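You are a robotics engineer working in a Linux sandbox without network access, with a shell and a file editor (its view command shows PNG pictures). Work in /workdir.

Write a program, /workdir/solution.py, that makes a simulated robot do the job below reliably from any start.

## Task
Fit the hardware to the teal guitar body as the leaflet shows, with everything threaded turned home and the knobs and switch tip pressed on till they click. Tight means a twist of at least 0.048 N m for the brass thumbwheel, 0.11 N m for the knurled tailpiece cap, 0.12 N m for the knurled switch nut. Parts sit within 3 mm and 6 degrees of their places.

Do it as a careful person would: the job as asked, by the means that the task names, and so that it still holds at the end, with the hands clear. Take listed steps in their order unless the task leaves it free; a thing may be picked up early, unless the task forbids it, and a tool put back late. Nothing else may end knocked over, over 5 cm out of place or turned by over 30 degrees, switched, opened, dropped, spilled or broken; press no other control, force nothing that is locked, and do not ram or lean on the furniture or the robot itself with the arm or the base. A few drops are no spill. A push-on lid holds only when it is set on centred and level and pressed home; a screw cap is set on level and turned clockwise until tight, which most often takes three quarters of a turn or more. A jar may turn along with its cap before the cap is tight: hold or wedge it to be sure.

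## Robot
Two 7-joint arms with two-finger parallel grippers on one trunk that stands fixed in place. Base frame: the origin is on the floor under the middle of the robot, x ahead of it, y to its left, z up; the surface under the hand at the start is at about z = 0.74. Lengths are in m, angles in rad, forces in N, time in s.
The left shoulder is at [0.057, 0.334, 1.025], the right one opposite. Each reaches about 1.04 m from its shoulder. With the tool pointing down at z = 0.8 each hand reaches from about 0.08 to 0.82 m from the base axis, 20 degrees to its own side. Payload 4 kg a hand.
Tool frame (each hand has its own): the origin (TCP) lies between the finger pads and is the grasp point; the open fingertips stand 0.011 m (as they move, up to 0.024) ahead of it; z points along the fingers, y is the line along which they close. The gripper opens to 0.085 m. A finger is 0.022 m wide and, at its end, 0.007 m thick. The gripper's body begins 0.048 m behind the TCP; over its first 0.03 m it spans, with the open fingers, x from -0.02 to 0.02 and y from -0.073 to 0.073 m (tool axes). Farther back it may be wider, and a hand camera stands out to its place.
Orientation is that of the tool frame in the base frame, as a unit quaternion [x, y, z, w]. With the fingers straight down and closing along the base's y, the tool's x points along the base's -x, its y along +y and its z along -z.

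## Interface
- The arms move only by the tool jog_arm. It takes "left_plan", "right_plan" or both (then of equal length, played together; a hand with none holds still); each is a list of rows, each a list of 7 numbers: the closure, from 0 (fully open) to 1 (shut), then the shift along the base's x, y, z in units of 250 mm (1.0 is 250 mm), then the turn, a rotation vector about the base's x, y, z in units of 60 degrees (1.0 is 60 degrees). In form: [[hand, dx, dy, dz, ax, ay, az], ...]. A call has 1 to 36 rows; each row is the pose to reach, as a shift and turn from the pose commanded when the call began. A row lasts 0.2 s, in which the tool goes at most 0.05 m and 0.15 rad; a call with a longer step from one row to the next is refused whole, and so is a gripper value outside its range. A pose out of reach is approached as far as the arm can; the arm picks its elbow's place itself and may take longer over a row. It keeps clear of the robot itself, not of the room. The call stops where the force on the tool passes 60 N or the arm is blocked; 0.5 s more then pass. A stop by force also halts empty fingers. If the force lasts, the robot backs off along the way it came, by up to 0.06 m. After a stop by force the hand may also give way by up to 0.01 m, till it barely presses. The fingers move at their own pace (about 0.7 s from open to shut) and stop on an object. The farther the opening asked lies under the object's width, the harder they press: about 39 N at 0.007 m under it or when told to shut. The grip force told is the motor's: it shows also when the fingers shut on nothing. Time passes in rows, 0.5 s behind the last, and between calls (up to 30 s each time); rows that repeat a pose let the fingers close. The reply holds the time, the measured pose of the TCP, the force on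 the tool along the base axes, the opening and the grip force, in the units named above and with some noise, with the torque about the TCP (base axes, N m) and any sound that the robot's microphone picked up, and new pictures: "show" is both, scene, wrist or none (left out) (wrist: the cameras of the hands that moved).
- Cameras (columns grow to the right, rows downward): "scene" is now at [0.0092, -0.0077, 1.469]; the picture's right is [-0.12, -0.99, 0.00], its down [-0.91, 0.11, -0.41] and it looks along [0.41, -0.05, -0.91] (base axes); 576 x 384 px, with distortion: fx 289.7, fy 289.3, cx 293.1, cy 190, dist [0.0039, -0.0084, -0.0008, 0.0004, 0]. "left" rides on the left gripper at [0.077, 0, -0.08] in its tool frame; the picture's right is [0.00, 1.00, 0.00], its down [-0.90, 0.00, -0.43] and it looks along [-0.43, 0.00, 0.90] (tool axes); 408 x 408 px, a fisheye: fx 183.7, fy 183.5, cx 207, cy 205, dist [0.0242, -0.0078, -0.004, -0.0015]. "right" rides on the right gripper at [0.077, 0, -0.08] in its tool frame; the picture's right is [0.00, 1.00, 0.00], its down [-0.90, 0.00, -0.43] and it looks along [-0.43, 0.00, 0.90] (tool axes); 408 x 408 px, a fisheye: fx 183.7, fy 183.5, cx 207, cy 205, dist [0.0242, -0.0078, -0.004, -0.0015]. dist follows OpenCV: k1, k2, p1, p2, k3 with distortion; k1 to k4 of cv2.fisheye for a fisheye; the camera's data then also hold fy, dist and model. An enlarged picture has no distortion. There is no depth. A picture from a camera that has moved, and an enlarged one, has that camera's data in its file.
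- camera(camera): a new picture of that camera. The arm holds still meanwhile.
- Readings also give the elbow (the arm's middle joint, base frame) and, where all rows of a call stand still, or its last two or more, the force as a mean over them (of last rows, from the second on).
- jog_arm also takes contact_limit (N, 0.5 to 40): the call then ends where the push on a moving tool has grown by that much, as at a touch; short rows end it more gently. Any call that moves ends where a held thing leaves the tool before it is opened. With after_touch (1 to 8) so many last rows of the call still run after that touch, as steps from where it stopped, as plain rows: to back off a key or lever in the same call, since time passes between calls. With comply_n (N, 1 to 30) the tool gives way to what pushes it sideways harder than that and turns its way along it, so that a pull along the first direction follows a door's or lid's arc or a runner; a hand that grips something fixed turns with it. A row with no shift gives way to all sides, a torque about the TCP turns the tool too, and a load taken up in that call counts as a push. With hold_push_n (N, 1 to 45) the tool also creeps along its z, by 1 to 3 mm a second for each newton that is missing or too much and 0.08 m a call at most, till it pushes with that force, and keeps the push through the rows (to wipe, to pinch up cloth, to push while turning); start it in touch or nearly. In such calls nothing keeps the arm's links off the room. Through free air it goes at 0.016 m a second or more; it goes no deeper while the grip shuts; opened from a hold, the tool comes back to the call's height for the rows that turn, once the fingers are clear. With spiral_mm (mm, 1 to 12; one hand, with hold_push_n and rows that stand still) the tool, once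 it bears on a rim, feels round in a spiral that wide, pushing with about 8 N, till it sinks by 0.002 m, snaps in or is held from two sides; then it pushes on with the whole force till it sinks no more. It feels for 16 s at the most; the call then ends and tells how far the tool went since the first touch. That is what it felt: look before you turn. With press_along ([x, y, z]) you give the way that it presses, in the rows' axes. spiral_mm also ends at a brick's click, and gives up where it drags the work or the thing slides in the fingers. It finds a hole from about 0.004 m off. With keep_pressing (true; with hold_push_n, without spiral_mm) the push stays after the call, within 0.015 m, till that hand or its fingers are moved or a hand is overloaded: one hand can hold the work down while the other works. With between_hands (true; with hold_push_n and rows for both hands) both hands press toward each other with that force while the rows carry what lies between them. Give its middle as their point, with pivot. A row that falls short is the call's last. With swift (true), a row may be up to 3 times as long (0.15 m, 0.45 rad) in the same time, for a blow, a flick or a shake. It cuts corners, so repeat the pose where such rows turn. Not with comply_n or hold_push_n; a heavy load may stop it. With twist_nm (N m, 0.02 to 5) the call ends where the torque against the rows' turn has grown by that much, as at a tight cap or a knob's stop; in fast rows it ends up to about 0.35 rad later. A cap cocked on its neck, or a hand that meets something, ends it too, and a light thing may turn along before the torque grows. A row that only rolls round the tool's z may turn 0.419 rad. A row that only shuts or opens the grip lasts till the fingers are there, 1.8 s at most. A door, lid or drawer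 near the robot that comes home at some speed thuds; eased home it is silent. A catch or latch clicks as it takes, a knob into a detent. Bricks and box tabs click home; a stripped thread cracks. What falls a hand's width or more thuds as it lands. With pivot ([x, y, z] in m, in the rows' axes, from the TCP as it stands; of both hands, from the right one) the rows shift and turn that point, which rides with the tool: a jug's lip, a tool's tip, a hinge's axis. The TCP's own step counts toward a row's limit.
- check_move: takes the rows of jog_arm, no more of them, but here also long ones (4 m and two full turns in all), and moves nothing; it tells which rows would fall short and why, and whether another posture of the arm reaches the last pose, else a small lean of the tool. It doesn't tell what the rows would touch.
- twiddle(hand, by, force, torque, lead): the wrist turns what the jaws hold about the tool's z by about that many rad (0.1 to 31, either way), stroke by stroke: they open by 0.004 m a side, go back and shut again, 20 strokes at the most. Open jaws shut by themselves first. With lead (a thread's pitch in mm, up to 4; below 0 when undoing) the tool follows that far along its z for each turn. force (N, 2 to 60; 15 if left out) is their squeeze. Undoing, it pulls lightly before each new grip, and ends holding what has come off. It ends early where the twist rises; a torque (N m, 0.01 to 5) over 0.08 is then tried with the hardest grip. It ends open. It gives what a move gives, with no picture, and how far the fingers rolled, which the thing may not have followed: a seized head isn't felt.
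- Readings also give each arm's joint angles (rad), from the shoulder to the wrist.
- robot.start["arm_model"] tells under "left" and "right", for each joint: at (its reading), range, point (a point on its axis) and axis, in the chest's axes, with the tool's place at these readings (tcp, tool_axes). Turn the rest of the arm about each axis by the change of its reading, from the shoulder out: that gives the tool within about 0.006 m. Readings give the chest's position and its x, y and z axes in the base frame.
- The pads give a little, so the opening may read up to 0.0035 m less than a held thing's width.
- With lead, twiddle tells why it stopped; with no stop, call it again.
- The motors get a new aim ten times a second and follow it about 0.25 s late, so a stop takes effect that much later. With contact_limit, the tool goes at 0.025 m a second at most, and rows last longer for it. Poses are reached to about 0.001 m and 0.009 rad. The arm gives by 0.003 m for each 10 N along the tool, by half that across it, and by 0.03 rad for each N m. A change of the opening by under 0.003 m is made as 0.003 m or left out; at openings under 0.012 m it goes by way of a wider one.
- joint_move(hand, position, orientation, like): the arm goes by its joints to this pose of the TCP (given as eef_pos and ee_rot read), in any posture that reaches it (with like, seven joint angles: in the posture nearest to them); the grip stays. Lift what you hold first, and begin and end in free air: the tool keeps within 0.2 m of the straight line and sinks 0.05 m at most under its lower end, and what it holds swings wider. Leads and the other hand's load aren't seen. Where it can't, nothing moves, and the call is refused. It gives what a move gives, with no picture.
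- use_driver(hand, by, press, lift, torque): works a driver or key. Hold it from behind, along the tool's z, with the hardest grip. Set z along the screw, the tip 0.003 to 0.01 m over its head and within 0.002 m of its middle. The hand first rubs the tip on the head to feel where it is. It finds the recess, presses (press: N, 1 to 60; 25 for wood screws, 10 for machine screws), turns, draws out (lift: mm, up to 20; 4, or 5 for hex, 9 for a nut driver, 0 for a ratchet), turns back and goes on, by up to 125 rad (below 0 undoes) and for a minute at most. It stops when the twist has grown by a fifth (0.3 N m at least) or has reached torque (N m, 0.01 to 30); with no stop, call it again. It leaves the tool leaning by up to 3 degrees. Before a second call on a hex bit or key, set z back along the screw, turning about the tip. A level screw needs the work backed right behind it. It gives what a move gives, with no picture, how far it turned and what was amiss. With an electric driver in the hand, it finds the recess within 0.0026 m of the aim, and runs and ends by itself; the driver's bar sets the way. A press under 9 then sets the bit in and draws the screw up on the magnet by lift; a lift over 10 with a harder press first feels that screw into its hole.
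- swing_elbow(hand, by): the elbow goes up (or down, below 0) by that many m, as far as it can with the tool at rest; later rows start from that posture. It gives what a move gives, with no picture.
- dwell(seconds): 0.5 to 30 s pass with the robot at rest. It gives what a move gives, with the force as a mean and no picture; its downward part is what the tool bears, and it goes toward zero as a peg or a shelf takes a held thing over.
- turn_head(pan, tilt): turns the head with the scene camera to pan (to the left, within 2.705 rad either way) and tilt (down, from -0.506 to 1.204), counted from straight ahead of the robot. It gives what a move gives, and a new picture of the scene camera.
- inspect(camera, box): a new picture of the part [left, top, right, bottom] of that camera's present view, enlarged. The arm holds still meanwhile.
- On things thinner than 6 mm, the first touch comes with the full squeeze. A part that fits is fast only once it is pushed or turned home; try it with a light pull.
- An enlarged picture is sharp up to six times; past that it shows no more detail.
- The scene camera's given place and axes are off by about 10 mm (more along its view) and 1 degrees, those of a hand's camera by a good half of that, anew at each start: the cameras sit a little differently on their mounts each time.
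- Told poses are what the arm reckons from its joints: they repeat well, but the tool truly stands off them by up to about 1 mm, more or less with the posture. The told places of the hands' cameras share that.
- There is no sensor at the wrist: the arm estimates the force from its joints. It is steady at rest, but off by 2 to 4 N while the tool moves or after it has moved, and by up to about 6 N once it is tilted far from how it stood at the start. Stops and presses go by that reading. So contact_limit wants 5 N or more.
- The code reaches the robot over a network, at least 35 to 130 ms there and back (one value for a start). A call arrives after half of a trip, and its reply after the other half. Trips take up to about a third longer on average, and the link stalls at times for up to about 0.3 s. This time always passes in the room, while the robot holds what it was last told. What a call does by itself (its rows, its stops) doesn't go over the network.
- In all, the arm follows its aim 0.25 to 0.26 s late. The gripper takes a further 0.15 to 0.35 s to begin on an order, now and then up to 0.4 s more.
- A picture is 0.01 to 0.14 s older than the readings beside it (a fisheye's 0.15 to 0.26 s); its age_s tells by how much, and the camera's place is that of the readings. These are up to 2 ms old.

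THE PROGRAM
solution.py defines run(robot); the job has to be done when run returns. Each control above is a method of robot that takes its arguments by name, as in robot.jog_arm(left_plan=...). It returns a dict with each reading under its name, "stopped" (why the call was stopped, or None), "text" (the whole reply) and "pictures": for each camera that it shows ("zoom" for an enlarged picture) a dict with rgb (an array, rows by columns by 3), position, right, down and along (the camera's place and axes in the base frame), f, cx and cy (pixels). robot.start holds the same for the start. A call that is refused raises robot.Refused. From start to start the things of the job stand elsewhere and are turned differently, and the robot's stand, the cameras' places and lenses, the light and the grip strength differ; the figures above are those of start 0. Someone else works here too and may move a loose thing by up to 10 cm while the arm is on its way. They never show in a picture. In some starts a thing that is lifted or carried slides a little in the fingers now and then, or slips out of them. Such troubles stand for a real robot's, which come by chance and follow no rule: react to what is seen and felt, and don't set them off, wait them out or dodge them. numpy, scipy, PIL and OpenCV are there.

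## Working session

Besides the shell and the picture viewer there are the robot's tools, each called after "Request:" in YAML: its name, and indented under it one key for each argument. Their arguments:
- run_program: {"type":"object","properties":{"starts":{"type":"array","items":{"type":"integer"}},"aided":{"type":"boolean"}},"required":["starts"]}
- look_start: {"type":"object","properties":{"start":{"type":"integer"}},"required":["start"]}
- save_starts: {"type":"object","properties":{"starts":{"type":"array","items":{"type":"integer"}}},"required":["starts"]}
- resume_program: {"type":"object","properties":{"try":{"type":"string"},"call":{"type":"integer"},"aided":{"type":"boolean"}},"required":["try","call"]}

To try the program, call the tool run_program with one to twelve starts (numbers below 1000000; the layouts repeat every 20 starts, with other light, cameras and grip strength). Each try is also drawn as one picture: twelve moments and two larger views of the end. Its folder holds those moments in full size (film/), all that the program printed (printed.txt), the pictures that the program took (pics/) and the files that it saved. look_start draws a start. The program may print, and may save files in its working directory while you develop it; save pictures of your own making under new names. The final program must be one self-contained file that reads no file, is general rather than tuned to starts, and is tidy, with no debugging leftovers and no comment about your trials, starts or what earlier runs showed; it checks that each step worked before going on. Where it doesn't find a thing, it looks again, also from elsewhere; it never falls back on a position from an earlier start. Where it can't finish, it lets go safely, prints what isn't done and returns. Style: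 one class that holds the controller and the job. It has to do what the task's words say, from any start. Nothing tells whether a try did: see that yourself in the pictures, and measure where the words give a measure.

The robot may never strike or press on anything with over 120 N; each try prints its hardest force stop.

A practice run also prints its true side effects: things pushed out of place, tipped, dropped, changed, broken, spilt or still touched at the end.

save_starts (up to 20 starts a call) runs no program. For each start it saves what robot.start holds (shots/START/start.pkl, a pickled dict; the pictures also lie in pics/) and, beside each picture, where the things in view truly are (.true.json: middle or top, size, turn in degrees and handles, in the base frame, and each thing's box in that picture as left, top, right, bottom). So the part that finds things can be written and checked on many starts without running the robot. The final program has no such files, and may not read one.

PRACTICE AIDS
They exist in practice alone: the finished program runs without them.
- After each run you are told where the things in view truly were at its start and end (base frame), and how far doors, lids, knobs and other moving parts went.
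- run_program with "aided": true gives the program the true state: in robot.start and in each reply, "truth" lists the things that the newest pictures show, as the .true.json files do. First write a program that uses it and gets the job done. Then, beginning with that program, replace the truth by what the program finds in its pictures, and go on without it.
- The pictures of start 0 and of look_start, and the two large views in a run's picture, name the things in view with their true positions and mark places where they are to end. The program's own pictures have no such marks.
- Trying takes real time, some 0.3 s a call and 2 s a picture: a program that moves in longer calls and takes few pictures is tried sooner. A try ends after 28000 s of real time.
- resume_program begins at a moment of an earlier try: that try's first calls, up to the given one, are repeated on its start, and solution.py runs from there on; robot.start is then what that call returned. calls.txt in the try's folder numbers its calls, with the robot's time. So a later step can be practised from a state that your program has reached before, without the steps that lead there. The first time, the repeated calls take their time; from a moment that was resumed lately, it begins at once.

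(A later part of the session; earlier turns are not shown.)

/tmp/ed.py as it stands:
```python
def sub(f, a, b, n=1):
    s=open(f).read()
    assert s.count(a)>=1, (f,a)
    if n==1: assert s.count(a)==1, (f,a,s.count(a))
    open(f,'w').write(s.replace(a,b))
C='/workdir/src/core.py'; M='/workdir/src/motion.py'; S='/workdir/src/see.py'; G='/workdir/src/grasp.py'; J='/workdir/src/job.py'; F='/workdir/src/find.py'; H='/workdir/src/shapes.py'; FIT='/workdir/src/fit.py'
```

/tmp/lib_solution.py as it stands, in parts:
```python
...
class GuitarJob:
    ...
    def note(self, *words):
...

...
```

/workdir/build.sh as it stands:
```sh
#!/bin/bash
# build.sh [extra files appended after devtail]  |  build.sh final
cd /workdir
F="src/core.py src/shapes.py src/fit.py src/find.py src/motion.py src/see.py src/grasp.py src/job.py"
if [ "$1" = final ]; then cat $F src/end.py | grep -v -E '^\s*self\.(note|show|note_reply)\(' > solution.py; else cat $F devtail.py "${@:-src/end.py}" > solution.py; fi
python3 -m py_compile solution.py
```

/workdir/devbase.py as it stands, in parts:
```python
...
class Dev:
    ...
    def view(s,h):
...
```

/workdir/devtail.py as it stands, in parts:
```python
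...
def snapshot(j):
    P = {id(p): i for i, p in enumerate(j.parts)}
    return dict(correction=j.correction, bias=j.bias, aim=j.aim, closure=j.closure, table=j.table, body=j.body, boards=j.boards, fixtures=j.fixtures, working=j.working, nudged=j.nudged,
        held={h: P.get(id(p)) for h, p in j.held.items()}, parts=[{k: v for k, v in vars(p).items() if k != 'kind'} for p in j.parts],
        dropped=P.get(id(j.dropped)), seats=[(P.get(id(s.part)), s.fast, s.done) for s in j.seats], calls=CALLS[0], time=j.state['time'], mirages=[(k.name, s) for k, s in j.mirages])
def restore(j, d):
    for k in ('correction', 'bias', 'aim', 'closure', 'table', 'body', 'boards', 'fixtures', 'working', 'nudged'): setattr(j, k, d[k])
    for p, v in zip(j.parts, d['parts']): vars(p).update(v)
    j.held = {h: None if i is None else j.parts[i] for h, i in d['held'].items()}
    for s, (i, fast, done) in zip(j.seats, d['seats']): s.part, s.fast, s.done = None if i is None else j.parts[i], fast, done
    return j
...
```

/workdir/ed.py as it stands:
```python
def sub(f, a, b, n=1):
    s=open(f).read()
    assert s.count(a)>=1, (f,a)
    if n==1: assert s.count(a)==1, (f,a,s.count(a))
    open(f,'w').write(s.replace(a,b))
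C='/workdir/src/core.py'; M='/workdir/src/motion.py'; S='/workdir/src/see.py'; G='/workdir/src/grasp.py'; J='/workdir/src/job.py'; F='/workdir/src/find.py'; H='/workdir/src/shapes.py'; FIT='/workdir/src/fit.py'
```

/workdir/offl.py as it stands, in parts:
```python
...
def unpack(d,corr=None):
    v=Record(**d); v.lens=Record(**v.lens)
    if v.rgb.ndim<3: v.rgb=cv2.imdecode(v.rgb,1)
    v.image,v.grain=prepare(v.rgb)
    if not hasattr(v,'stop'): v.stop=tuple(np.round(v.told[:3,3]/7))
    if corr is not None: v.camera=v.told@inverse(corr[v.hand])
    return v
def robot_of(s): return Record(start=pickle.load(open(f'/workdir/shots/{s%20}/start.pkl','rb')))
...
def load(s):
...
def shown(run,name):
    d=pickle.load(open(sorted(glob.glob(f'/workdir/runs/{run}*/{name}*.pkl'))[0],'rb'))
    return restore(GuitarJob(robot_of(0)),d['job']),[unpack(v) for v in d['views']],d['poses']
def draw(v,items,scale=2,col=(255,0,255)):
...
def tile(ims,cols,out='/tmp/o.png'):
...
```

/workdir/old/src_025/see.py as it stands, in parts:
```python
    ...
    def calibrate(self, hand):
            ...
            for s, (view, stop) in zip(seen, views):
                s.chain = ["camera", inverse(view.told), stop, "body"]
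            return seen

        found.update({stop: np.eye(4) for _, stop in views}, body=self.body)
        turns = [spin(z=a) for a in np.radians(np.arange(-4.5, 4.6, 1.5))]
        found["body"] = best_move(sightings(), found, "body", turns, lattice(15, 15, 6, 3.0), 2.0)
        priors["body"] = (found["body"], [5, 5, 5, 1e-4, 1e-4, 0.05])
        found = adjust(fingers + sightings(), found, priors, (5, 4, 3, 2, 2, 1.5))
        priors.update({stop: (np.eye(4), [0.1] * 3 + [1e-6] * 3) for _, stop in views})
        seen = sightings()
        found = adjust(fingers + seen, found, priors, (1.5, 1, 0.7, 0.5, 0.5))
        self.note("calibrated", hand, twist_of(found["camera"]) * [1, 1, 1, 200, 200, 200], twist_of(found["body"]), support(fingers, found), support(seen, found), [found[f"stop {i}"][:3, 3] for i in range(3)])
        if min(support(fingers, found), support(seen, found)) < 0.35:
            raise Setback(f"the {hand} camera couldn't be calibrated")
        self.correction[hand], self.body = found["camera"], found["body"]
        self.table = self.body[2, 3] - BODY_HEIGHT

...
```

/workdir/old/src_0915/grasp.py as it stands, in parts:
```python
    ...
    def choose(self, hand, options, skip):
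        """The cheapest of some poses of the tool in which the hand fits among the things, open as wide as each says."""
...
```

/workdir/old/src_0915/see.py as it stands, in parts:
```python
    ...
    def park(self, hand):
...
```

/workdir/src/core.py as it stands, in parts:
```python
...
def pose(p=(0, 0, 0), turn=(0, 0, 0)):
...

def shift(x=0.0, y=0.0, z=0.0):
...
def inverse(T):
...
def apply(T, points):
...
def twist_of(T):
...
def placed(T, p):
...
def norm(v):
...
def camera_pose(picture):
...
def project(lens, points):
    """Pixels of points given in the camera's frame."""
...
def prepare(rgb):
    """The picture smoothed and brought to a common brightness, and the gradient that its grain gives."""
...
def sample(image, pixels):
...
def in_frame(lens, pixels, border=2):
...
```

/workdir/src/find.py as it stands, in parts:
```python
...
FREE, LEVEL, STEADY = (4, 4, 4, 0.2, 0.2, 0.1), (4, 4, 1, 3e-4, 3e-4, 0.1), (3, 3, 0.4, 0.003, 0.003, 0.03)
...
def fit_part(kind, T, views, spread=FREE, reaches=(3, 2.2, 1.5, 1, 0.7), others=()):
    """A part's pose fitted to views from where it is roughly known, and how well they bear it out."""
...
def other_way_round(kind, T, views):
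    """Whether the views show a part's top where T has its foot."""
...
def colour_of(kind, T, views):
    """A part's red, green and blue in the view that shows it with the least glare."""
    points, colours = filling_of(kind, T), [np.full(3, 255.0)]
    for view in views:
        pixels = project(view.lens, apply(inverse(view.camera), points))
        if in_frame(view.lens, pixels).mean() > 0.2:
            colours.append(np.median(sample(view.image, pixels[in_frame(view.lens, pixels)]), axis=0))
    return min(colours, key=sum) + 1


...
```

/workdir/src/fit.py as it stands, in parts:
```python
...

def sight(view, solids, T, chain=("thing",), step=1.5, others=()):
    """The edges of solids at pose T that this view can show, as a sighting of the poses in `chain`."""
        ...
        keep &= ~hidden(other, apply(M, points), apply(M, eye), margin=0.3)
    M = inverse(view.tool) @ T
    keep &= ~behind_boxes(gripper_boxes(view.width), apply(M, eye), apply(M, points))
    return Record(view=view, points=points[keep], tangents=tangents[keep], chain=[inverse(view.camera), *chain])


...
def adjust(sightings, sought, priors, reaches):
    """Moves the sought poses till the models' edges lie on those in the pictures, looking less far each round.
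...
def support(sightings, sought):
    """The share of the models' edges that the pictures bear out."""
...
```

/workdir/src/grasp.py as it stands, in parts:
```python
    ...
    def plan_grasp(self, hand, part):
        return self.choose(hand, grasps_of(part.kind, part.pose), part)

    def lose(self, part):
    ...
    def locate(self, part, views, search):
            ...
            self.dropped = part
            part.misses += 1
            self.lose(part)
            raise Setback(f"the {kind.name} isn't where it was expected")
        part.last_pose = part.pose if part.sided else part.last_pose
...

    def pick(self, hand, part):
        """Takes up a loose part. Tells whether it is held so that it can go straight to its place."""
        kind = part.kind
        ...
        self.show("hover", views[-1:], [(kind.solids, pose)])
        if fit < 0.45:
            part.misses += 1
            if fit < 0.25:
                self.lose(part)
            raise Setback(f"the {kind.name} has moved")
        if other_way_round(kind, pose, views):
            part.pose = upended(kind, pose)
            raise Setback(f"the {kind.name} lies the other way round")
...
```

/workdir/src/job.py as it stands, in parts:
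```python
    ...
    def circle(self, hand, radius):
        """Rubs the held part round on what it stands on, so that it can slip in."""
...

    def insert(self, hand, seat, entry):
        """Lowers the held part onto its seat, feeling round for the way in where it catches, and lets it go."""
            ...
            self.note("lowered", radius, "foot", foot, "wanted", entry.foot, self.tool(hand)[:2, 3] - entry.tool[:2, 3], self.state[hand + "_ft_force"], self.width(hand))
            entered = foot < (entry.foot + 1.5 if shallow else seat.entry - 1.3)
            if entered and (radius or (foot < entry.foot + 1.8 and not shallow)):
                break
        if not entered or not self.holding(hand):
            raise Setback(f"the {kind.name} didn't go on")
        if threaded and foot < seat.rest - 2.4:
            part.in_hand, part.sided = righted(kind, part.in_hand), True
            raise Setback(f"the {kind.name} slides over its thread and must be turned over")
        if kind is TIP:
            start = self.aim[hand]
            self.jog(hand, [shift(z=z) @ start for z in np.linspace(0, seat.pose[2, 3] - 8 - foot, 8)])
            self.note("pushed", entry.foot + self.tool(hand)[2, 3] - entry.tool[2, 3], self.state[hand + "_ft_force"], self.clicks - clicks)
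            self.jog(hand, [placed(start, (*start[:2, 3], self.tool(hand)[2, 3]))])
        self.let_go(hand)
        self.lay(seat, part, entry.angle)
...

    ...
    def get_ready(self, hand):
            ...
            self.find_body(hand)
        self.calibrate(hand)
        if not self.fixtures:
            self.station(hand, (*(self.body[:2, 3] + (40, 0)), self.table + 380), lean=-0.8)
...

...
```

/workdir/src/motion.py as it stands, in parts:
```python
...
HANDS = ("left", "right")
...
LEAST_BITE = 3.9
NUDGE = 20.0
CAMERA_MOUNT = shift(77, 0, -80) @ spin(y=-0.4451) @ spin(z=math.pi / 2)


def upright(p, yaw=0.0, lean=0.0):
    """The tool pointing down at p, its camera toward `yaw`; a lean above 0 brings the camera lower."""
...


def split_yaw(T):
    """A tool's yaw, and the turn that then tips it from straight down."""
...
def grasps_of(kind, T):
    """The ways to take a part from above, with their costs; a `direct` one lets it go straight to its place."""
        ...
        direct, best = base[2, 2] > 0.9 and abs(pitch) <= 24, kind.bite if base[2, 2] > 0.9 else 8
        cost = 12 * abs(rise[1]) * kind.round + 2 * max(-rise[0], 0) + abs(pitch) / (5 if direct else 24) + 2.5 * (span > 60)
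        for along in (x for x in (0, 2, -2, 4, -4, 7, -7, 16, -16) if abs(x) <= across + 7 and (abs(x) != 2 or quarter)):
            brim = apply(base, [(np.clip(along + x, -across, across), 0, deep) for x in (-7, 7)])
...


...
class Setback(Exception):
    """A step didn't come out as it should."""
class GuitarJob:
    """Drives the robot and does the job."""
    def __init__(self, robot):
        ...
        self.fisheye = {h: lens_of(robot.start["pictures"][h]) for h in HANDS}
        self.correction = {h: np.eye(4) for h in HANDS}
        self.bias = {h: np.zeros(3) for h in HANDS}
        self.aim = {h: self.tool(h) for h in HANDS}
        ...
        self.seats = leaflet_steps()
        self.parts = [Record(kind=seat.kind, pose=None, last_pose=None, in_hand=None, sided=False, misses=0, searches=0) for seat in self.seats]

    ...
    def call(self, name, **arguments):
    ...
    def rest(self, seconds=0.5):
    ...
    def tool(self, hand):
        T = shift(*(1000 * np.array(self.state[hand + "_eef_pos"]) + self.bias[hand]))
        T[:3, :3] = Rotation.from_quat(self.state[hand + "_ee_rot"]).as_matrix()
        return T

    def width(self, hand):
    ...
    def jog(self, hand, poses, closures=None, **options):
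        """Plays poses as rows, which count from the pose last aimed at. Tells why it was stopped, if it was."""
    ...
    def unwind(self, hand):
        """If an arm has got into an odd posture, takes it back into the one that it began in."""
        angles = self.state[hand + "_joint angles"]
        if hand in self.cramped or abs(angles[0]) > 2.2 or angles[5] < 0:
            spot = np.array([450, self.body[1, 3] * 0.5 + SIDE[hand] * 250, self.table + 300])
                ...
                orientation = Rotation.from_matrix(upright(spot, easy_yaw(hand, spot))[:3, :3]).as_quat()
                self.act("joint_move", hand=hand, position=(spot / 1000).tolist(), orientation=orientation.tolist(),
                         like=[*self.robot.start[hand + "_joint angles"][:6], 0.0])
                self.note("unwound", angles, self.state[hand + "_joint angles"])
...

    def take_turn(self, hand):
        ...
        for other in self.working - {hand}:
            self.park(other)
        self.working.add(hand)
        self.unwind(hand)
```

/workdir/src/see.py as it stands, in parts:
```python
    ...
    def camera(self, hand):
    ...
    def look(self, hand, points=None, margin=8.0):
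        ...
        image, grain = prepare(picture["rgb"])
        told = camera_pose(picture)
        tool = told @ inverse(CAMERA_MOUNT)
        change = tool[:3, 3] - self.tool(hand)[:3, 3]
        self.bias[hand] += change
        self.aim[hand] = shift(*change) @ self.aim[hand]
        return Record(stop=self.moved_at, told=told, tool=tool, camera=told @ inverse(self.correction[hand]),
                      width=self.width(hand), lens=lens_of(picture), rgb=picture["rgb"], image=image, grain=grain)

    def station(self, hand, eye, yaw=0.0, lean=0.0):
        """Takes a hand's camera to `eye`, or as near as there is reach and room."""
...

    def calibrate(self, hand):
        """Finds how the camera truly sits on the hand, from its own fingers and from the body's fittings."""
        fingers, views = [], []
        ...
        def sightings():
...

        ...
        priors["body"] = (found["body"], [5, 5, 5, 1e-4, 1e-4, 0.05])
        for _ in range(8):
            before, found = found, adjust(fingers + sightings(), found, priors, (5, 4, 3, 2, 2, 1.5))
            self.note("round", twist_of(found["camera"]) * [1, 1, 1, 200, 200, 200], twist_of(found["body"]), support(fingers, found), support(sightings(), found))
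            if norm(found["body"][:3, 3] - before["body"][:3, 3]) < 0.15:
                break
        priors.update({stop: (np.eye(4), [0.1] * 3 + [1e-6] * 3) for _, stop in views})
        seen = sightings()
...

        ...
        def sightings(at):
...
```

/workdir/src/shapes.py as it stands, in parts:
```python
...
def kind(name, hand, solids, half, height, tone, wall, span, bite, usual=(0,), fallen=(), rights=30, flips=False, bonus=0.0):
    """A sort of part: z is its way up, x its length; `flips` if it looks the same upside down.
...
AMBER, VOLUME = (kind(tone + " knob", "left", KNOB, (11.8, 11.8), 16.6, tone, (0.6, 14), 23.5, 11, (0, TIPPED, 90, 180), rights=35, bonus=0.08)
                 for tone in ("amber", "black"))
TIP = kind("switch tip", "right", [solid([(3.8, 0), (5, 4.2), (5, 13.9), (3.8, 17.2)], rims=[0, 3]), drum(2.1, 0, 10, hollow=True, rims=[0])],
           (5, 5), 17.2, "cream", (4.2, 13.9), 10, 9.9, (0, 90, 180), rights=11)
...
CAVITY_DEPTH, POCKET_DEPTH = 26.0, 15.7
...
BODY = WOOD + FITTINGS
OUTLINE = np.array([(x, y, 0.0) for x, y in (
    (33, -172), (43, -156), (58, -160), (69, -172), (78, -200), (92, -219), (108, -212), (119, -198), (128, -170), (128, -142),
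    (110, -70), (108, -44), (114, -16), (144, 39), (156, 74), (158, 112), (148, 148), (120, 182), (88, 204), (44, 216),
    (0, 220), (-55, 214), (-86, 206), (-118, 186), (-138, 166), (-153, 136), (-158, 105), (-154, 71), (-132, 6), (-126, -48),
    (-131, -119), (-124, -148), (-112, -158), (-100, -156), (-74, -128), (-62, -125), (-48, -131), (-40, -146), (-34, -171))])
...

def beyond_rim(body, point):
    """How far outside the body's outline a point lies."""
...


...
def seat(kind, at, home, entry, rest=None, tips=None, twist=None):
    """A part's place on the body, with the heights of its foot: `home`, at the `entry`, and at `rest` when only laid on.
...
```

```bash
cd /workdir && cat > /tmp/m.py <<'EOF'
exec(open('/workdir/offl.py').read())
for run in sorted(glob.glob('/workdir/runs/02[58]_start*')):
  D={h:[] for h in HANDS}
  for p in sorted(glob.glob(f'{run}/*_[hec][oxh]*.pkl')):
    d=pickle.load(open(p,'rb')); T=d['views'][-1]['tool']
    hand=min(HANDS,key=lambda h:norm(d['job']['aim'][h][:3,3]-T[:3,3]))
    D[hand].append((T[:3,:3],d['job']['bias'][hand]))
  out=[]
  for h in HANDS:
    if len(D[h])<8: continue
    A=np.vstack([np.c_[np.eye(3),R] for R,_ in D[h]]+[np.c_[np.eye(3)*(0.1,0.1,3),np.zeros((3,3))]]); b=np.r_[np.concatenate([x for _,x in D[h]]),np.zeros(3)]
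    x=np.linalg.lstsq(A,b,rcond=None)[0]; out+=[h,'b',x[:2],'m',x[3:],'res %.2f'%np.std(A@x-b)]
  print(run[-2:],*out)
EOF
python3 /tmp/m.py
```

```text
32 left b [ 0.67 -0.34] m [-0.05 -0.07  0.19] res 0.14 right b [0.41 0.51] m [-0.11  0.    0.21] res 0.14
33 left b [ 0.5 -0.6] m [-0.05  0.07  0.23] res 0.15 right b [0.53 0.35] m [-0.05 -0.02  0.2 ] res 0.17
34 left b [-0.37 -0.61] m [-0.02  0.11  0.33] res 0.15 right b [ 0.44 -0.44] m [-0.08  0.15  0.15] res 0.15
35 right b [-0.41  0.16] m [-0.05 -0.08  0.25] res 0.16
36 left b [ 0.7  -0.53] m [-0.09  0.15  0.26] res 0.14 right b [0.49 0.51] m [-0.05  0.04  0.21] res 0.13
37 left b [-0.54 -0.69] m [-0.05  0.15  0.1 ] res 0.13 right b [ 0.3 -0.4] m [0.03 0.05 0.1 ] res 0.15
38 left b [-0.39 -0.47] m [-0.08  0.05  0.09] res 0.18 right b [ 0.24 -0.38] m [-0.05 -0.01  0.03] res 0.14
39 right b [-0.5  -0.34] m [ 0.03 -0.03  0.22] res 0.15
40 left b [0.72 0.06] m [-0.03 -0.04  0.24] res 0.15 right b [0.12 0.52] m [-0.08 -0.05  0.13] res 0.14
41 left b [0.77 0.29] m [-0.05 -0.14  0.3 ] res 0.14 right b [-0.16  0.61] m [-0.04 -0.1   0.16] res 0.14
42 left b [-0.87 -0.25] m [-0.06 -0.02  0.22] res 0.15 right b [ 0.04 -0.57] m [ 0.   -0.01  0.15] res 0.13
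43 left b [ 0.24 -0.74] m [0.03 0.   0.27] res 0.14 right b [0.72 0.08] m [-0.05 -0.15  0.19] res 0.16
44 left b [-0.26  0.48] m [-0.11 -0.06  0.23] res 0.13 right b [-0.4  -0.17] m [ 0.83 -0.06  0.58] res 0.15
45
46 left b [ 0.54 -0.36] m [-0.06  0.13  0.16] res 0.15 right b [0.38 0.39] m [-0.1   0.04  0.1 ] res 0.17
47 left b [ 0.2  -0.78] m [-0.07  0.07  0.33] res 0.16 right b [ 0.66 -0.03] m [3.42 0.04 1.85] res 0.15
48 left b [-0.6   0.25] m [-0.04  0.2   0.09] res 0.15 right b [-0.16 -0.25] m [-0.09  0.16  0.12] res 0.15
49 left b [-0.71 -0.45] m [-0.03  0.09  0.14] res 0.14 right b [ 0.13 -0.54] m [-0.02  0.06  0.06] res 0.15
50 left b [-0.06  0.85] m [ 0.   -0.08  0.29] res 0.15 right b [-0.49  0.13] m [-0.11 -0.11  0.15] res 0.17
51 left b [-0.49 -0.48] m [ 0.05 -0.01  0.18] res 0.14 right b [ 0.41 -0.18] m [-0.02  0.05  0.29] res 0.14
52 left b [0.53 0.18] m [-0.06  0.05  0.22] res 0.15 right b [-0.24  0.34] m [ 0.01 -0.05  0.07] res 0.14
53 left b [ 0.42 -0.77] m [-0.12  0.14  0.16] res 0.14 right b [0.55 0.18] m [-0.01  0.11  0.12] res 0.16
54 left b [-0.69 -0.29] m [-0.04 -0.02  0.16] res 0.15 right b [ 0.11 -0.38] m [-0.01  0.04  0.13] res 0.16
55 left b [ 0.45 -0.64] m [-0.06  0.06  0.2 ] res 0.15 right b [0.39 0.41] m [-0.1   0.04  0.07] res 0.15
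```

```bash
cd /workdir && diff old/src_025/see.py src/see.py; cat > /tmp/e.py <<'EOF'
exec(open('/workdir/ed.py').read())
# mount
sub(S,'''        told = camera_pose(picture)
        tool = told @ inverse(CAMERA_MOUNT)
        change''','''        tool = camera_pose(picture) @ inverse(self.mount[hand])
        told, change''')
sub(S,"told, change = tool[:3, 3] - self.tool(hand)[:3, 3]","told, change = tool @ CAMERA_MOUNT, tool[:3, 3] - self.tool(hand)[:3, 3]")
sub(S,'''camera=told @ inverse(self.correction[hand]),
''','''camera=told @ inverse(self.correction[hand]), body=self.body,
''')
sub(S,'''    def calibrate(self, hand):
''','''    def find_mount(self, hand):
        """Finds where the robot tells the camera to be on the hand. Half a turn from the start, the readings' offset cancels."""
        start, offsets = self.robot.start, []
        self.station(hand, apply(self.body, (55, -60, 230)), split_yaw(told_pose(start, hand))[0] + math.pi)
        self.rest(1.0)
        for readings, pictures in ((start, start), (self.state, self.call("camera", camera=hand))):
            usual = camera_pose(pictures["pictures"][hand]) @ inverse(CAMERA_MOUNT)
            offsets.append(-apply(inverse(usual), told_pose(readings, hand)[:3, 3]))
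        self.mount[hand] = shift(*np.mean(offsets, axis=0)) @ CAMERA_MOUNT
        self.note("mount", offsets)

    def calibrate(self, hand):
''')
sub(S,'''        for _ in range(8):
            before, found = found, adjust(fingers + sightings(), found, priors, (5, 4, 3, 2, 2, 1.5))
            self.note("round", twist_of(found["camera"]) * [1, 1, 1, 200, 200, 200], twist_of(found["body"]), support(fingers, found), support(sightings(), found))
            if norm(found["body"][:3, 3] - before["body"][:3, 3]) < 0.15:
                break
''','''        found = adjust(fingers + sightings(), found, priors, (5, 4, 3, 2, 2, 1.5))
''')
sub(J,"        self.calibrate(hand)\n","        self.find_mount(hand)\n        self.calibrate(hand)\n")
sub(M,'''        self.correction = {h: np.eye(4) for h in HANDS}
''','''        self.mount, self.correction = dict.fromkeys(HANDS, CAMERA_MOUNT), dict.fromkeys(HANDS, np.eye(4))
''')
sub(M,'''        T = shift(*(1000 * np.array(self.state[hand + "_eef_pos"]) + self.bias[hand]))
        T[:3, :3] = Rotation.from_quat(self.state[hand + "_ee_rot"]).as_matrix()
        return T
''','''        return shift(*self.bias[hand]) @ told_pose(self.state, hand)
''')
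sub(M,'''def upright(p, yaw''','''def told_pose(readings, hand):
    return pose(1000 * np.array(readings[hand + "_eef_pos"]), Rotation.from_quat(readings[hand + "_ee_rot"]).as_rotvec())


def upright(p, yaw''')
# posture
sub(M,'''NUDGE = 20.0
''','''NUDGE = 20.0
EASY_POSTURE = [0.0, 0.35, 0.0, 1.6, 0.0, 1.25, 0.0]
''')
sub(M,'''takes it back into the one that it began in."""''','''takes it into an easy one."""''')
sub(M,"abs(angles[0]) > 2.2 or angles[5] < 0:","abs(angles[0]) > 1.9 or angles[1] < -0.3 or angles[5] < 0:")
sub(M,'''orientation=orientation.tolist(),
                         like=[*self.robot.start[hand + "_joint angles"][:6], 0.0])''','''orientation=orientation.tolist(), like=EASY_POSTURE)''')
sub(M,'''            self.park(other)
''','''            self.unwind(other)
            self.park(other)
''')
# occlusion by the body
sub(FIT,'''def sight(view, solids''','''def behind_body(eye, points):
    """Which points beside or under the body its rim hides, all in the body's frame."""
    low = np.flatnonzero(points[:, 2] < -8)
    crossings = points[low] + (eye - points[low]) * ((-8 - points[low, 2:]) / (eye[2] - points[low, 2:]))
    hit = np.zeros(len(points), bool)
    hit[low] = within_outline(crossings) & (~within_outline(points[low]) | (points[low, 2] < -CAVITY_DEPTH - 3))
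    return hit


def sight(view, solids''')
sub(FIT,'''    M = inverse(view.tool) @ T
''','''    if solids is not BODY:
        M = inverse(view.body) @ T
        keep &= ~behind_body(apply(M, eye), apply(M, points))
    M = inverse(view.tool) @ T
''')
sub(H,'''def beyond_rim(''','''def within_outline(points):
    """Which points, in the body's frame, lie within its outline."""
    a, b = OUTLINE[:, None], np.roll(OUTLINE, 1, axis=0)[:, None]
    x, y = points[:, 0], points[:, 1]
    side = (b[..., 0] - a[..., 0]) * (y - a[..., 1]) > (x - a[..., 0]) * (b[..., 1] - a[..., 1])
    return (((a[..., 1] > y) != (b[..., 1] > y)) & (side == (b[..., 1] > a[..., 1]))).sum(axis=0) % 2 == 1


def beyond_rim(''')
sub('/workdir/devtail.py',"return dict(correction=j.correction,","return dict(mount=j.mount, correction=j.correction,")
sub('/workdir/devtail.py',"    for p, v in zip(j.parts, d['parts'])","    j.mount = d.get('mount', j.mount)\n    for p, v in zip(j.parts, d['parts'])")
sub('/workdir/offl.py',"    return restore(GuitarJob(robot_of(0)),d['job']),[unpack(v) for v","    return restore(GuitarJob(robot_of(0)),d['job']),[unpack({'body':d['job']['body'],**v}) for v")
sub('/workdir/offl.py',"    v.image,v.grain=prepare(v.rgb)\n","    v.image,v.grain=prepare(v.rgb)\n    if not hasattr(v,'body'): v.body=shift(z=-5000)\n")
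EOF
python3 /tmp/e.py && cat > /tmp/t.py <<'EOF'
exec(open('/workdir/offl.py').read())
P=np.c_[np.random.uniform(-250,250,(2000,2)),np.zeros(2000)]
t=time.time(); w=within_outline(P); print(time.time()-t,(w==np.array([beyond_rim(np.eye(4),p)<0 for p in P])).mean(), within_outline(P[:0]))
ims=[]
for n in ('097','098'):
    j,vs,poses=shown('028_start50',n)
    print(n,fit_part(AMBER,poses[0],vs,STEADY,(1.5,1,1.2,0.7,0.5))[1])
    for v in vs:
        im=cv2.resize(v.rgb[:,:,::-1],(408,408)).copy()
        for u in project(v.lens,apply(inverse(v.camera)@poses[0],sight(v,AMBER.solids,poses[0],step=1.2).points))*408/np.array(v.lens.size): cv2.circle(im,(int(u[0]*8),int(u[1]*8)),5,(255,0,255),-1,cv2.LINE_AA,3)
        ims.append(im)
tile(ims,3)
EOF
python3 /tmp/t.py
```

```text
100c100,104
<         found = adjust(fingers + sightings(), found, priors, (5, 4, 3, 2, 2, 1.5))
---
>         for _ in range(8):
>             before, found = found, adjust(fingers + sightings(), found, priors, (5, 4, 3, 2, 2, 1.5))
>             self.note("round", twist_of(found["camera"]) * [1, 1, 1, 200, 200, 200], twist_of(found["body"]), support(fingers, found), support(sightings(), found))
>             if norm(found["body"][:3, 3] - before["body"][:3, 3]) < 0.15:
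>                 break
234a239
>         self.dropped = part
0.0017898082733154297 1.0 []
097 0.8531797183881651
098 0.6928834399638405
```

View /tmp/o.png

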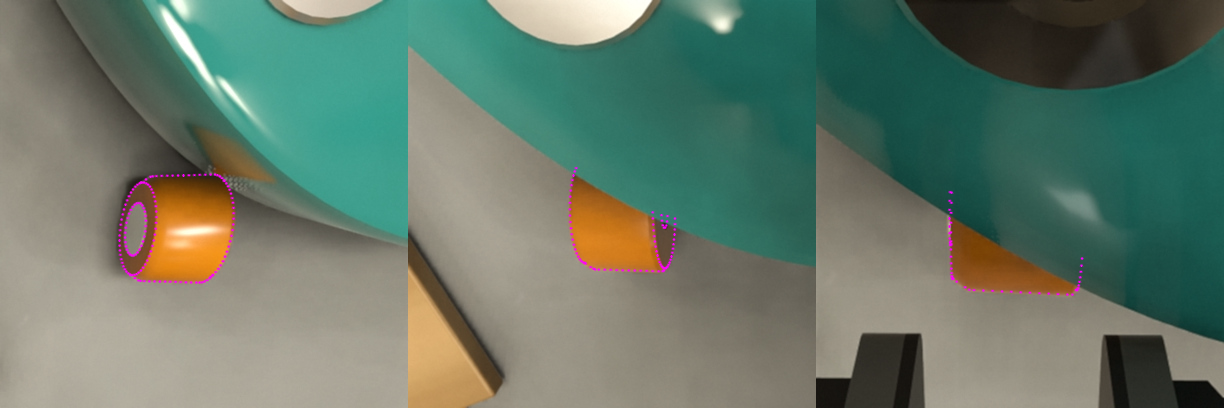

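```bash
cd /workdir && cat > /tmp/e.py <<'EOF'
exec(open('/workdir/ed.py').read())
sub(FIT,'''def behind_body(eye, points):
    """Which points beside or under the body its rim hides, all in the body's frame."""
''','''def behind_body(view, points):
    """Which points beside or under the body its rim hides from a view."""
    eye, points = apply(inverse(view.body), view.camera[:3, 3]), apply(inverse(view.body), points)
''')
sub(FIT,'''    if solids is not BODY:
        M = inverse(view.body) @ T
        keep &= ~behind_body(apply(M, eye), apply(M, points))
    M = inverse(view.tool) @ T
''','''    keep &= ~behind_body(view, apply(T, points))
    M = inverse(view.tool) @ T
''')
sub(F,'''        if in_frame(view.lens, pixels).mean() > 0.2:
            colours.append(np.median(sample(view.image, pixels[in_frame(view.lens, pixels)]), axis=0))
''','''        seen = in_frame(view.lens, pixels) & ~behind_body(view, points)
        if seen.mean() > 0.2:
            colours.append(np.median(sample(view.image, pixels[seen]), axis=0))
''')
# end-face grips, tried grasps
sub(M,'''        cost = 12 * abs(rise[1]) * kind.round + 2 * max(-rise[0], 0) + abs(pitch) / (5 if direct else 24) + 2.5 * (span > 60)
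''','''        cost = 2 * max(-rise[0], 0) + abs(pitch) / (5 if direct else 24) + 2.5 * (span > 60)
        cost += kind.round * (12 * abs(rise[1]) + 14 * (span != kind.span))
''')
sub(M,"sided=False, misses=0, searches=0) for seat in self.seats]","sided=False, misses=0, searches=0, tried=[])\n                      for seat in self.seats]")
sub(G,'''        return self.choose(hand, grasps_of(part.kind, part.pose), part)
''','''        """The best grasp of a part as it lies, other than those that have led nowhere."""
        grasps = grasps_of(part.kind, part.pose)
        for grasp, tried in itertools.product(grasps, part.tried):
            if norm(grasp.tool[:3, 3] - tried[:3, 3]) < 6 and np.vdot(grasp.tool[:3, :3], tried[:3, :3]) > 2.9:
                grasp.cost += 3
        return self.choose(hand, grasps, part)
''')
sub(G,'''        if fit < 0.45:
            part.misses += 1
            if fit < 0.25:
                self.lose(part)
            raise Setback(f"the {kind.name} has moved")
        if other_way_round(kind, pose, views):
''','''        if fit < 0.45 and any(norm(grasp.tool[:3, 3] - tried[:3, 3]) < 12 for tried in part.tried):
            pose = part.pose
        elif fit < 0.45:
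            self.give_up(part, grasp, "has moved")
        elif other_way_round(kind, pose, views):
''')
sub(G,'''            part.misses += 1
            raise Setback(f"the fingers met something above the {kind.name}")
''','''            self.give_up(part, grasp, "has something in the fingers' way")
''')
sub(G,'''            part.misses += 1
            raise Setback(f"the fingers missed the {kind.name}")
''','''            self.give_up(part, grasp, "was missed")
''')
sub(G,'''    def pick(self, hand, part):
''','''    def give_up(self, part, grasp, why):
        part.misses += 1
        part.tried.append(grasp.tool)
        raise Setback(f"the {part.kind.name} {why}")

    def pick(self, hand, part):
''')
# tip
sub(J,'''            entered = foot < (entry.foot + 1.5 if shallow else seat.entry - 1.3)
            if entered and (radius or (foot < entry.foot + 1.8 and not shallow)):
                break
''','''            entered = foot < (entry.foot + 1.5 if shallow else seat.entry - 1.3)
            if entered and (radius or (foot < entry.foot + 1.8 and not shallow)):
                entered = kind is not TIP or self.push_on(hand)
                if entered:
                    break
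''')
sub(J,'''        if kind is TIP:
            start = self.aim[hand]
            self.jog(hand, [shift(z=z) @ start for z in np.linspace(0, seat.pose[2, 3] - 8 - foot, 8)])
            self.note("pushed", entry.foot + self.tool(hand)[2, 3] - entry.tool[2, 3], self.state[hand + "_ft_force"], self.clicks - clicks)
            self.jog(hand, [placed(start, (*start[:2, 3], self.tool(hand)[2, 3]))])
''','')
sub(J,'''    def insert(self, hand''','''    def push_on(self, hand):
        """Pushes the held part down till it clicks or resists too much, then eases off. Tells whether it clicked."""
        start, clicks = self.aim[hand], self.clicks
        for depth in (15, 4, 4):
            stopped = self.jog(hand, [shift(z=-z) @ self.aim[hand] for z in np.linspace(0, depth, depth // 2 + 1)])
            self.note("pushed", self.tool(hand)[2, 3] - start[2, 3], self.state[hand + "_ft_force"], self.clicks - clicks)
            if stopped or self.clicks > clicks or self.state[hand + "_ft_force"][2] > 26:
                break
        self.jog(hand, [placed(start, (*start[:2, 3], self.tool(hand)[2, 3]))])
        return self.clicks > clicks

    def insert(self, hand''')
EOF
python3 /tmp/e.py && sed -n '/def pick/,/return grasp.direct/p' src/grasp.py
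```

```text
    def pick(self, hand, part):
        """Takes up a loose part. Tells whether it is held so that it can go straight to its place."""
        kind = part.kind
        grasp = self.plan_grasp(hand, part)
        yaw = split_yaw(grasp.tool)[0] if grasp and part.misses % 2 == 0 else easy_yaw(hand, part.pose[:3, 3]) + 0.8 * math.sin(2 * part.misses)
        self.open_to(hand, grasp.widths[0] if grasp else FULL_OPEN)
        views = self.views_round(hand, outline_of(kind, part.pose), yaw, 12)
        self.locate(part, views, 9)
        grasp = self.plan_grasp(hand, part) or self.make_room(hand, part)
        if grasp is None:
            raise Setback(f"there was no room for the fingers at the {kind.name}")
        self.open_to(hand, grasp.widths[0])
        depth = tip_reach(grasp.widths[1]) - outline_of(kind, inverse(grasp.tool) @ part.pose)[:, 2].min()
        self.travel(hand, self.raised(hand, grasp.tool @ shift(z=-depth - 7), 3, 2))
        views = [self.look(hand, outline_of(kind, part.pose), 10)]
        pose, fit = max((fit_part(kind, part.pose, views, STEADY, (reach, reach * 0.7, 1.2, 0.7, 0.5)) for reach in (1.5, 3.5)),
                        key=lambda found: found[1])
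        self.note("hover", middle_of(kind, pose) - middle_of(kind, part.pose), "fit", fit, "yaw, tip", split_yaw(grasp.tool), "cost", grasp.cost, grasp.widths, grasp.direct, "depth", depth)
        self.show("hover", views[-1:], [(kind.solids, pose)])
        if fit < 0.45 and any(norm(grasp.tool[:3, 3] - tried[:3, 3]) < 12 for tried in part.tried):
            pose = part.pose
        elif fit < 0.45:
            self.give_up(part, grasp, "has moved")
        elif other_way_round(kind, pose, views):
            part.pose = upended(kind, pose)
            raise Setback(f"the {kind.name} lies the other way round")
        goal, part.pose = pose @ inverse(part.pose) @ grasp.tool, pose
        short = self.feel(hand, goal, 4)
        if short > max(min(depth / 3, 3), 1.8):
            self.give_up(part, grasp, "has something in the fingers' way")
        self.grip(hand, grasp.squeeze)
        self.note("gripped", self.width(hand), self.state[hand + "_grasp_force"], "short", short, twist_of(inverse(goal) @ self.tool(hand)) * [1, 1, 1, 57, 57, 57])
        part.in_hand, part.span = between_pads(kind, inverse(self.tool(hand)) @ pose), grasp.widths[1]
        self.held[hand], part.pose, part.last_pose = part, None, pose
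        if not self.holding(hand):
            self.give_up(part, grasp, "was missed")
        if abs(middle_of(kind, pose)[2] - kind.height / 2 - self.table - BOARD_HEIGHT - STAND_HEIGHT) < 2 and kind.height < 7:
            self.fixtures.append(prism(apply(pose, kind.outline * (0.8, 0.8, 0))))
        self.move(hand, shift(z=10) @ self.aim[hand], pace=0.2)
        return grasp.direct
```

```bash
cd /workdir && cat > /tmp/e.py <<'EOF'
exec(open('/workdir/ed.py').read())
sub(G,'''            raise Setback(f"the {kind.name} lies the other way round")
''','''            self.give_up(part, grasp, "lies the other way round")
''')
EOF
python3 /tmp/e.py && ./build.sh && cat mock0.py | head -70
```

```text
# smoke test: kinematics only, perception stubbed; usage mock0.py [-v] starts
import sys,os,pickle,numpy as np,time as _t
os.makedirs('/tmp/mock',exist_ok=True); os.chdir('/tmp/mock')
G={'__name__':'sol'}; exec(compile(open('/workdir/solution.py').read(),'/workdir/solution.py','exec'),G); exec(open('/tmp/seed.py').read(),G); globals().update({k:v for k,v in G.items() if not k.startswith('__')})
cv2.setNumThreads(1)
G['support']=lambda *a:0.9; G['settle']=lambda k,T,*a,**o:(T,0.9); G['fit_part']=lambda k,T,*a,**o:(T,0.9); G['adjust']=lambda s,f,*a:f; G['best_move']=lambda s,f,n,*a:f[n]
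G['other_way_round']=lambda *a:False; G['fit_ledge']=lambda v,l,s:(l,0.9)
G['off_colour']=lambda *a:0; G['colour_of']=lambda *a:0
G['sight']=lambda v,*a,**o:Record(view=v,points=np.zeros((1,3)),tangents=np.zeros((1,3)),chain=[])
G['prepare']=lambda rgb:(None,1)
GuitarJob.show=lambda *a:None
def search(j,hand,part): raise Setback('search '+part.kind.name)
GuitarJob.search=search; GuitarJob.refind_body=lambda *a:None
class Robot:
    class Refused(Exception): pass
    def __init__(s,n):
        s.start=pickle.load(open(f'/workdir/shots/{n}/start.pkl','rb')); s.t=0; s.w={h:85. for h in HANDS}; s.T={}; s.q={h:s.start[h+'_joint angles'][6] for h in HANDS}; s.n=0; s.pics=0; s.warn=set(); s.span=0
        for h in HANDS:
            s.T[h]=shift(*(1000*np.array(s.start[h+'_eef_pos']))); s.T[h][:3,:3]=Rotation.from_quat(s.start[h+'_ee_rot']).as_matrix()
    def reply(s,stopped=None,text='',**k):
        s.n+=1; r=dict(time=s.t,stopped=stopped,text='chest axes\n'+text,pictures={},**k)
        for h in HANDS:
            r.update({h+'_eef_pos':s.T[h][:3,3]/1000,h+'_ee_rot':Rotation.from_matrix(s.T[h][:3,:3]).as_quat(),h+'_width':s.w[h]/1000,h+'_ft_force':[0,0,0],h+'_torque':[0,0,0],h+'_grasp_force':30,h+'_elbow':[0,0,2],h+'_joint angles':[0]*6+[s.q[h]]})
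        return r
    def jog_arm(s,left_plan=None,right_plan=None,**o):
        caller=[f.name for f in __import__('traceback').extract_stack()]
        for h,p in (('left',left_plan),('right',right_plan)):
            if not p: continue
            assert len(p)<=36; T0=s.T[h]
            for r in p:
                T=placed(pose(turn=np.array(r[4:])*math.pi/3)@T0,T0[:3,3]+250*np.array(r[1:4]))
                assert norm(T[:3,3]-s.T[h][:3,3])<=50 and norm(turn_of(T@inverse(s.T[h])))<=(0.419 if 'screw' in caller else 0.15) and 0<=r[0]<=1,('row',r,caller)
                s.q[h]+=-SIDE[h]*(wrap(split_yaw(T)[0]-split_yaw(s.T[h])[0])-wrap(easy_yaw(h,T[:3,3])-easy_yaw(h,s.T[h][:3,3])))
                s.T[h]=T; s.w[h]=85*(1-r[0]); s.t+=0.2
                where=(h,[c for c in caller if c in('pick','set_down','line_up','view_seat','insert','screw','press','check','park','calibrate')][-1:],s.seat)
                if abs(s.q[h])>3.0: s.warn.add(f'q7 {where}')
                if norm(to_wrist(h,T))>733: s.warn.add(f'reach {where}')
                if 'move' in caller and 'insert' not in caller and 'back_off' not in caller and caller[-5]!='pick' and CHECK:
                    room=s.j.headroom([apply(T,s.j.bulk(h))],[1]).min()
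                    if room<1: s.warn.add(f'room {where}')
            if 'pick' in caller and 'grip' in caller: s.span=s.j.lastspan
            if 'let_go' in caller: s.span=0
            s.w[h]=max(s.w[h],s.span-.3 if s.span else 0)
            if 'feel' in caller and ('insert' in caller or 'press' in caller):
                s.T[h]=shift(z=4.5 if 'press' in caller or s.seat in (6,7,14) else 2)@s.T[h]; s.t+=.7; return s.reply('contact')
        s.t+=0.7; return s.reply(text='heard: snap' if 'press' in caller else '')
    def joint_move(s,hand,position,orientation,like):
        s.T[hand]=shift(*(1000*np.array(position))); s.T[hand][:3,:3]=Rotation.from_quat(orientation).as_matrix(); s.q[hand]=0; s.t+=8; return s.reply()
    def dwell(s,seconds): s.t+=seconds; return s.reply()
    def twiddle(s,**k): s.t+=10; return s.reply('twist')
    def pic(s,h):
        C=s.T[h]@CAMERA_MOUNT; s.pics+=1
        return dict(rgb=np.zeros((408,408,3),np.uint8),position=C[:3,3]/1000,right=C[:3,0],down=C[:3,1],along=C[:3,2],f=400,cx=204,cy=204)
    def camera(s,camera): r=s.reply(); r['pictures'][camera]=s.pic(camera); return r
    def inspect(s,camera,box): r=s.reply(); r['pictures']['zoom']=s.pic(camera); return r
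_pg=GuitarJob.plan_grasp
def pg(j,*a):
    t=_t.time(); g=_pg(j,*a); j.robot.tp=max(j.robot.tp,_t.time()-t); j.lastspan=g.widths[1] if g else 0; return g
GuitarJob.plan_grasp=pg
_fit=GuitarJob.fit
def fit(j,hand,seat): j.robot.seat=j.seats.index(seat); return _fit(j,hand,seat)
GuitarJob.fit=fit; GuitarJob.get_ready=lambda *a:None
CHECK='-c' in sys.argv
for n in [a for a in sys.argv[1:] if a[0]!='-']:
    G['LOG']=open(f'log{n}.txt','w'); t=_t.time()
    R=Robot(int(n)); R.seat=-1; R.tp=0; j=R.j=seeded(R,int(n)); j.work(); j.finish(); print('START',n,'calls',R.n,'pics',R.pics,'sim %.0f'%R.t,'cpu %.0f plan %.1f'%(_t.time()-t,R.tp),sorted(R.warn),flush=True)
```

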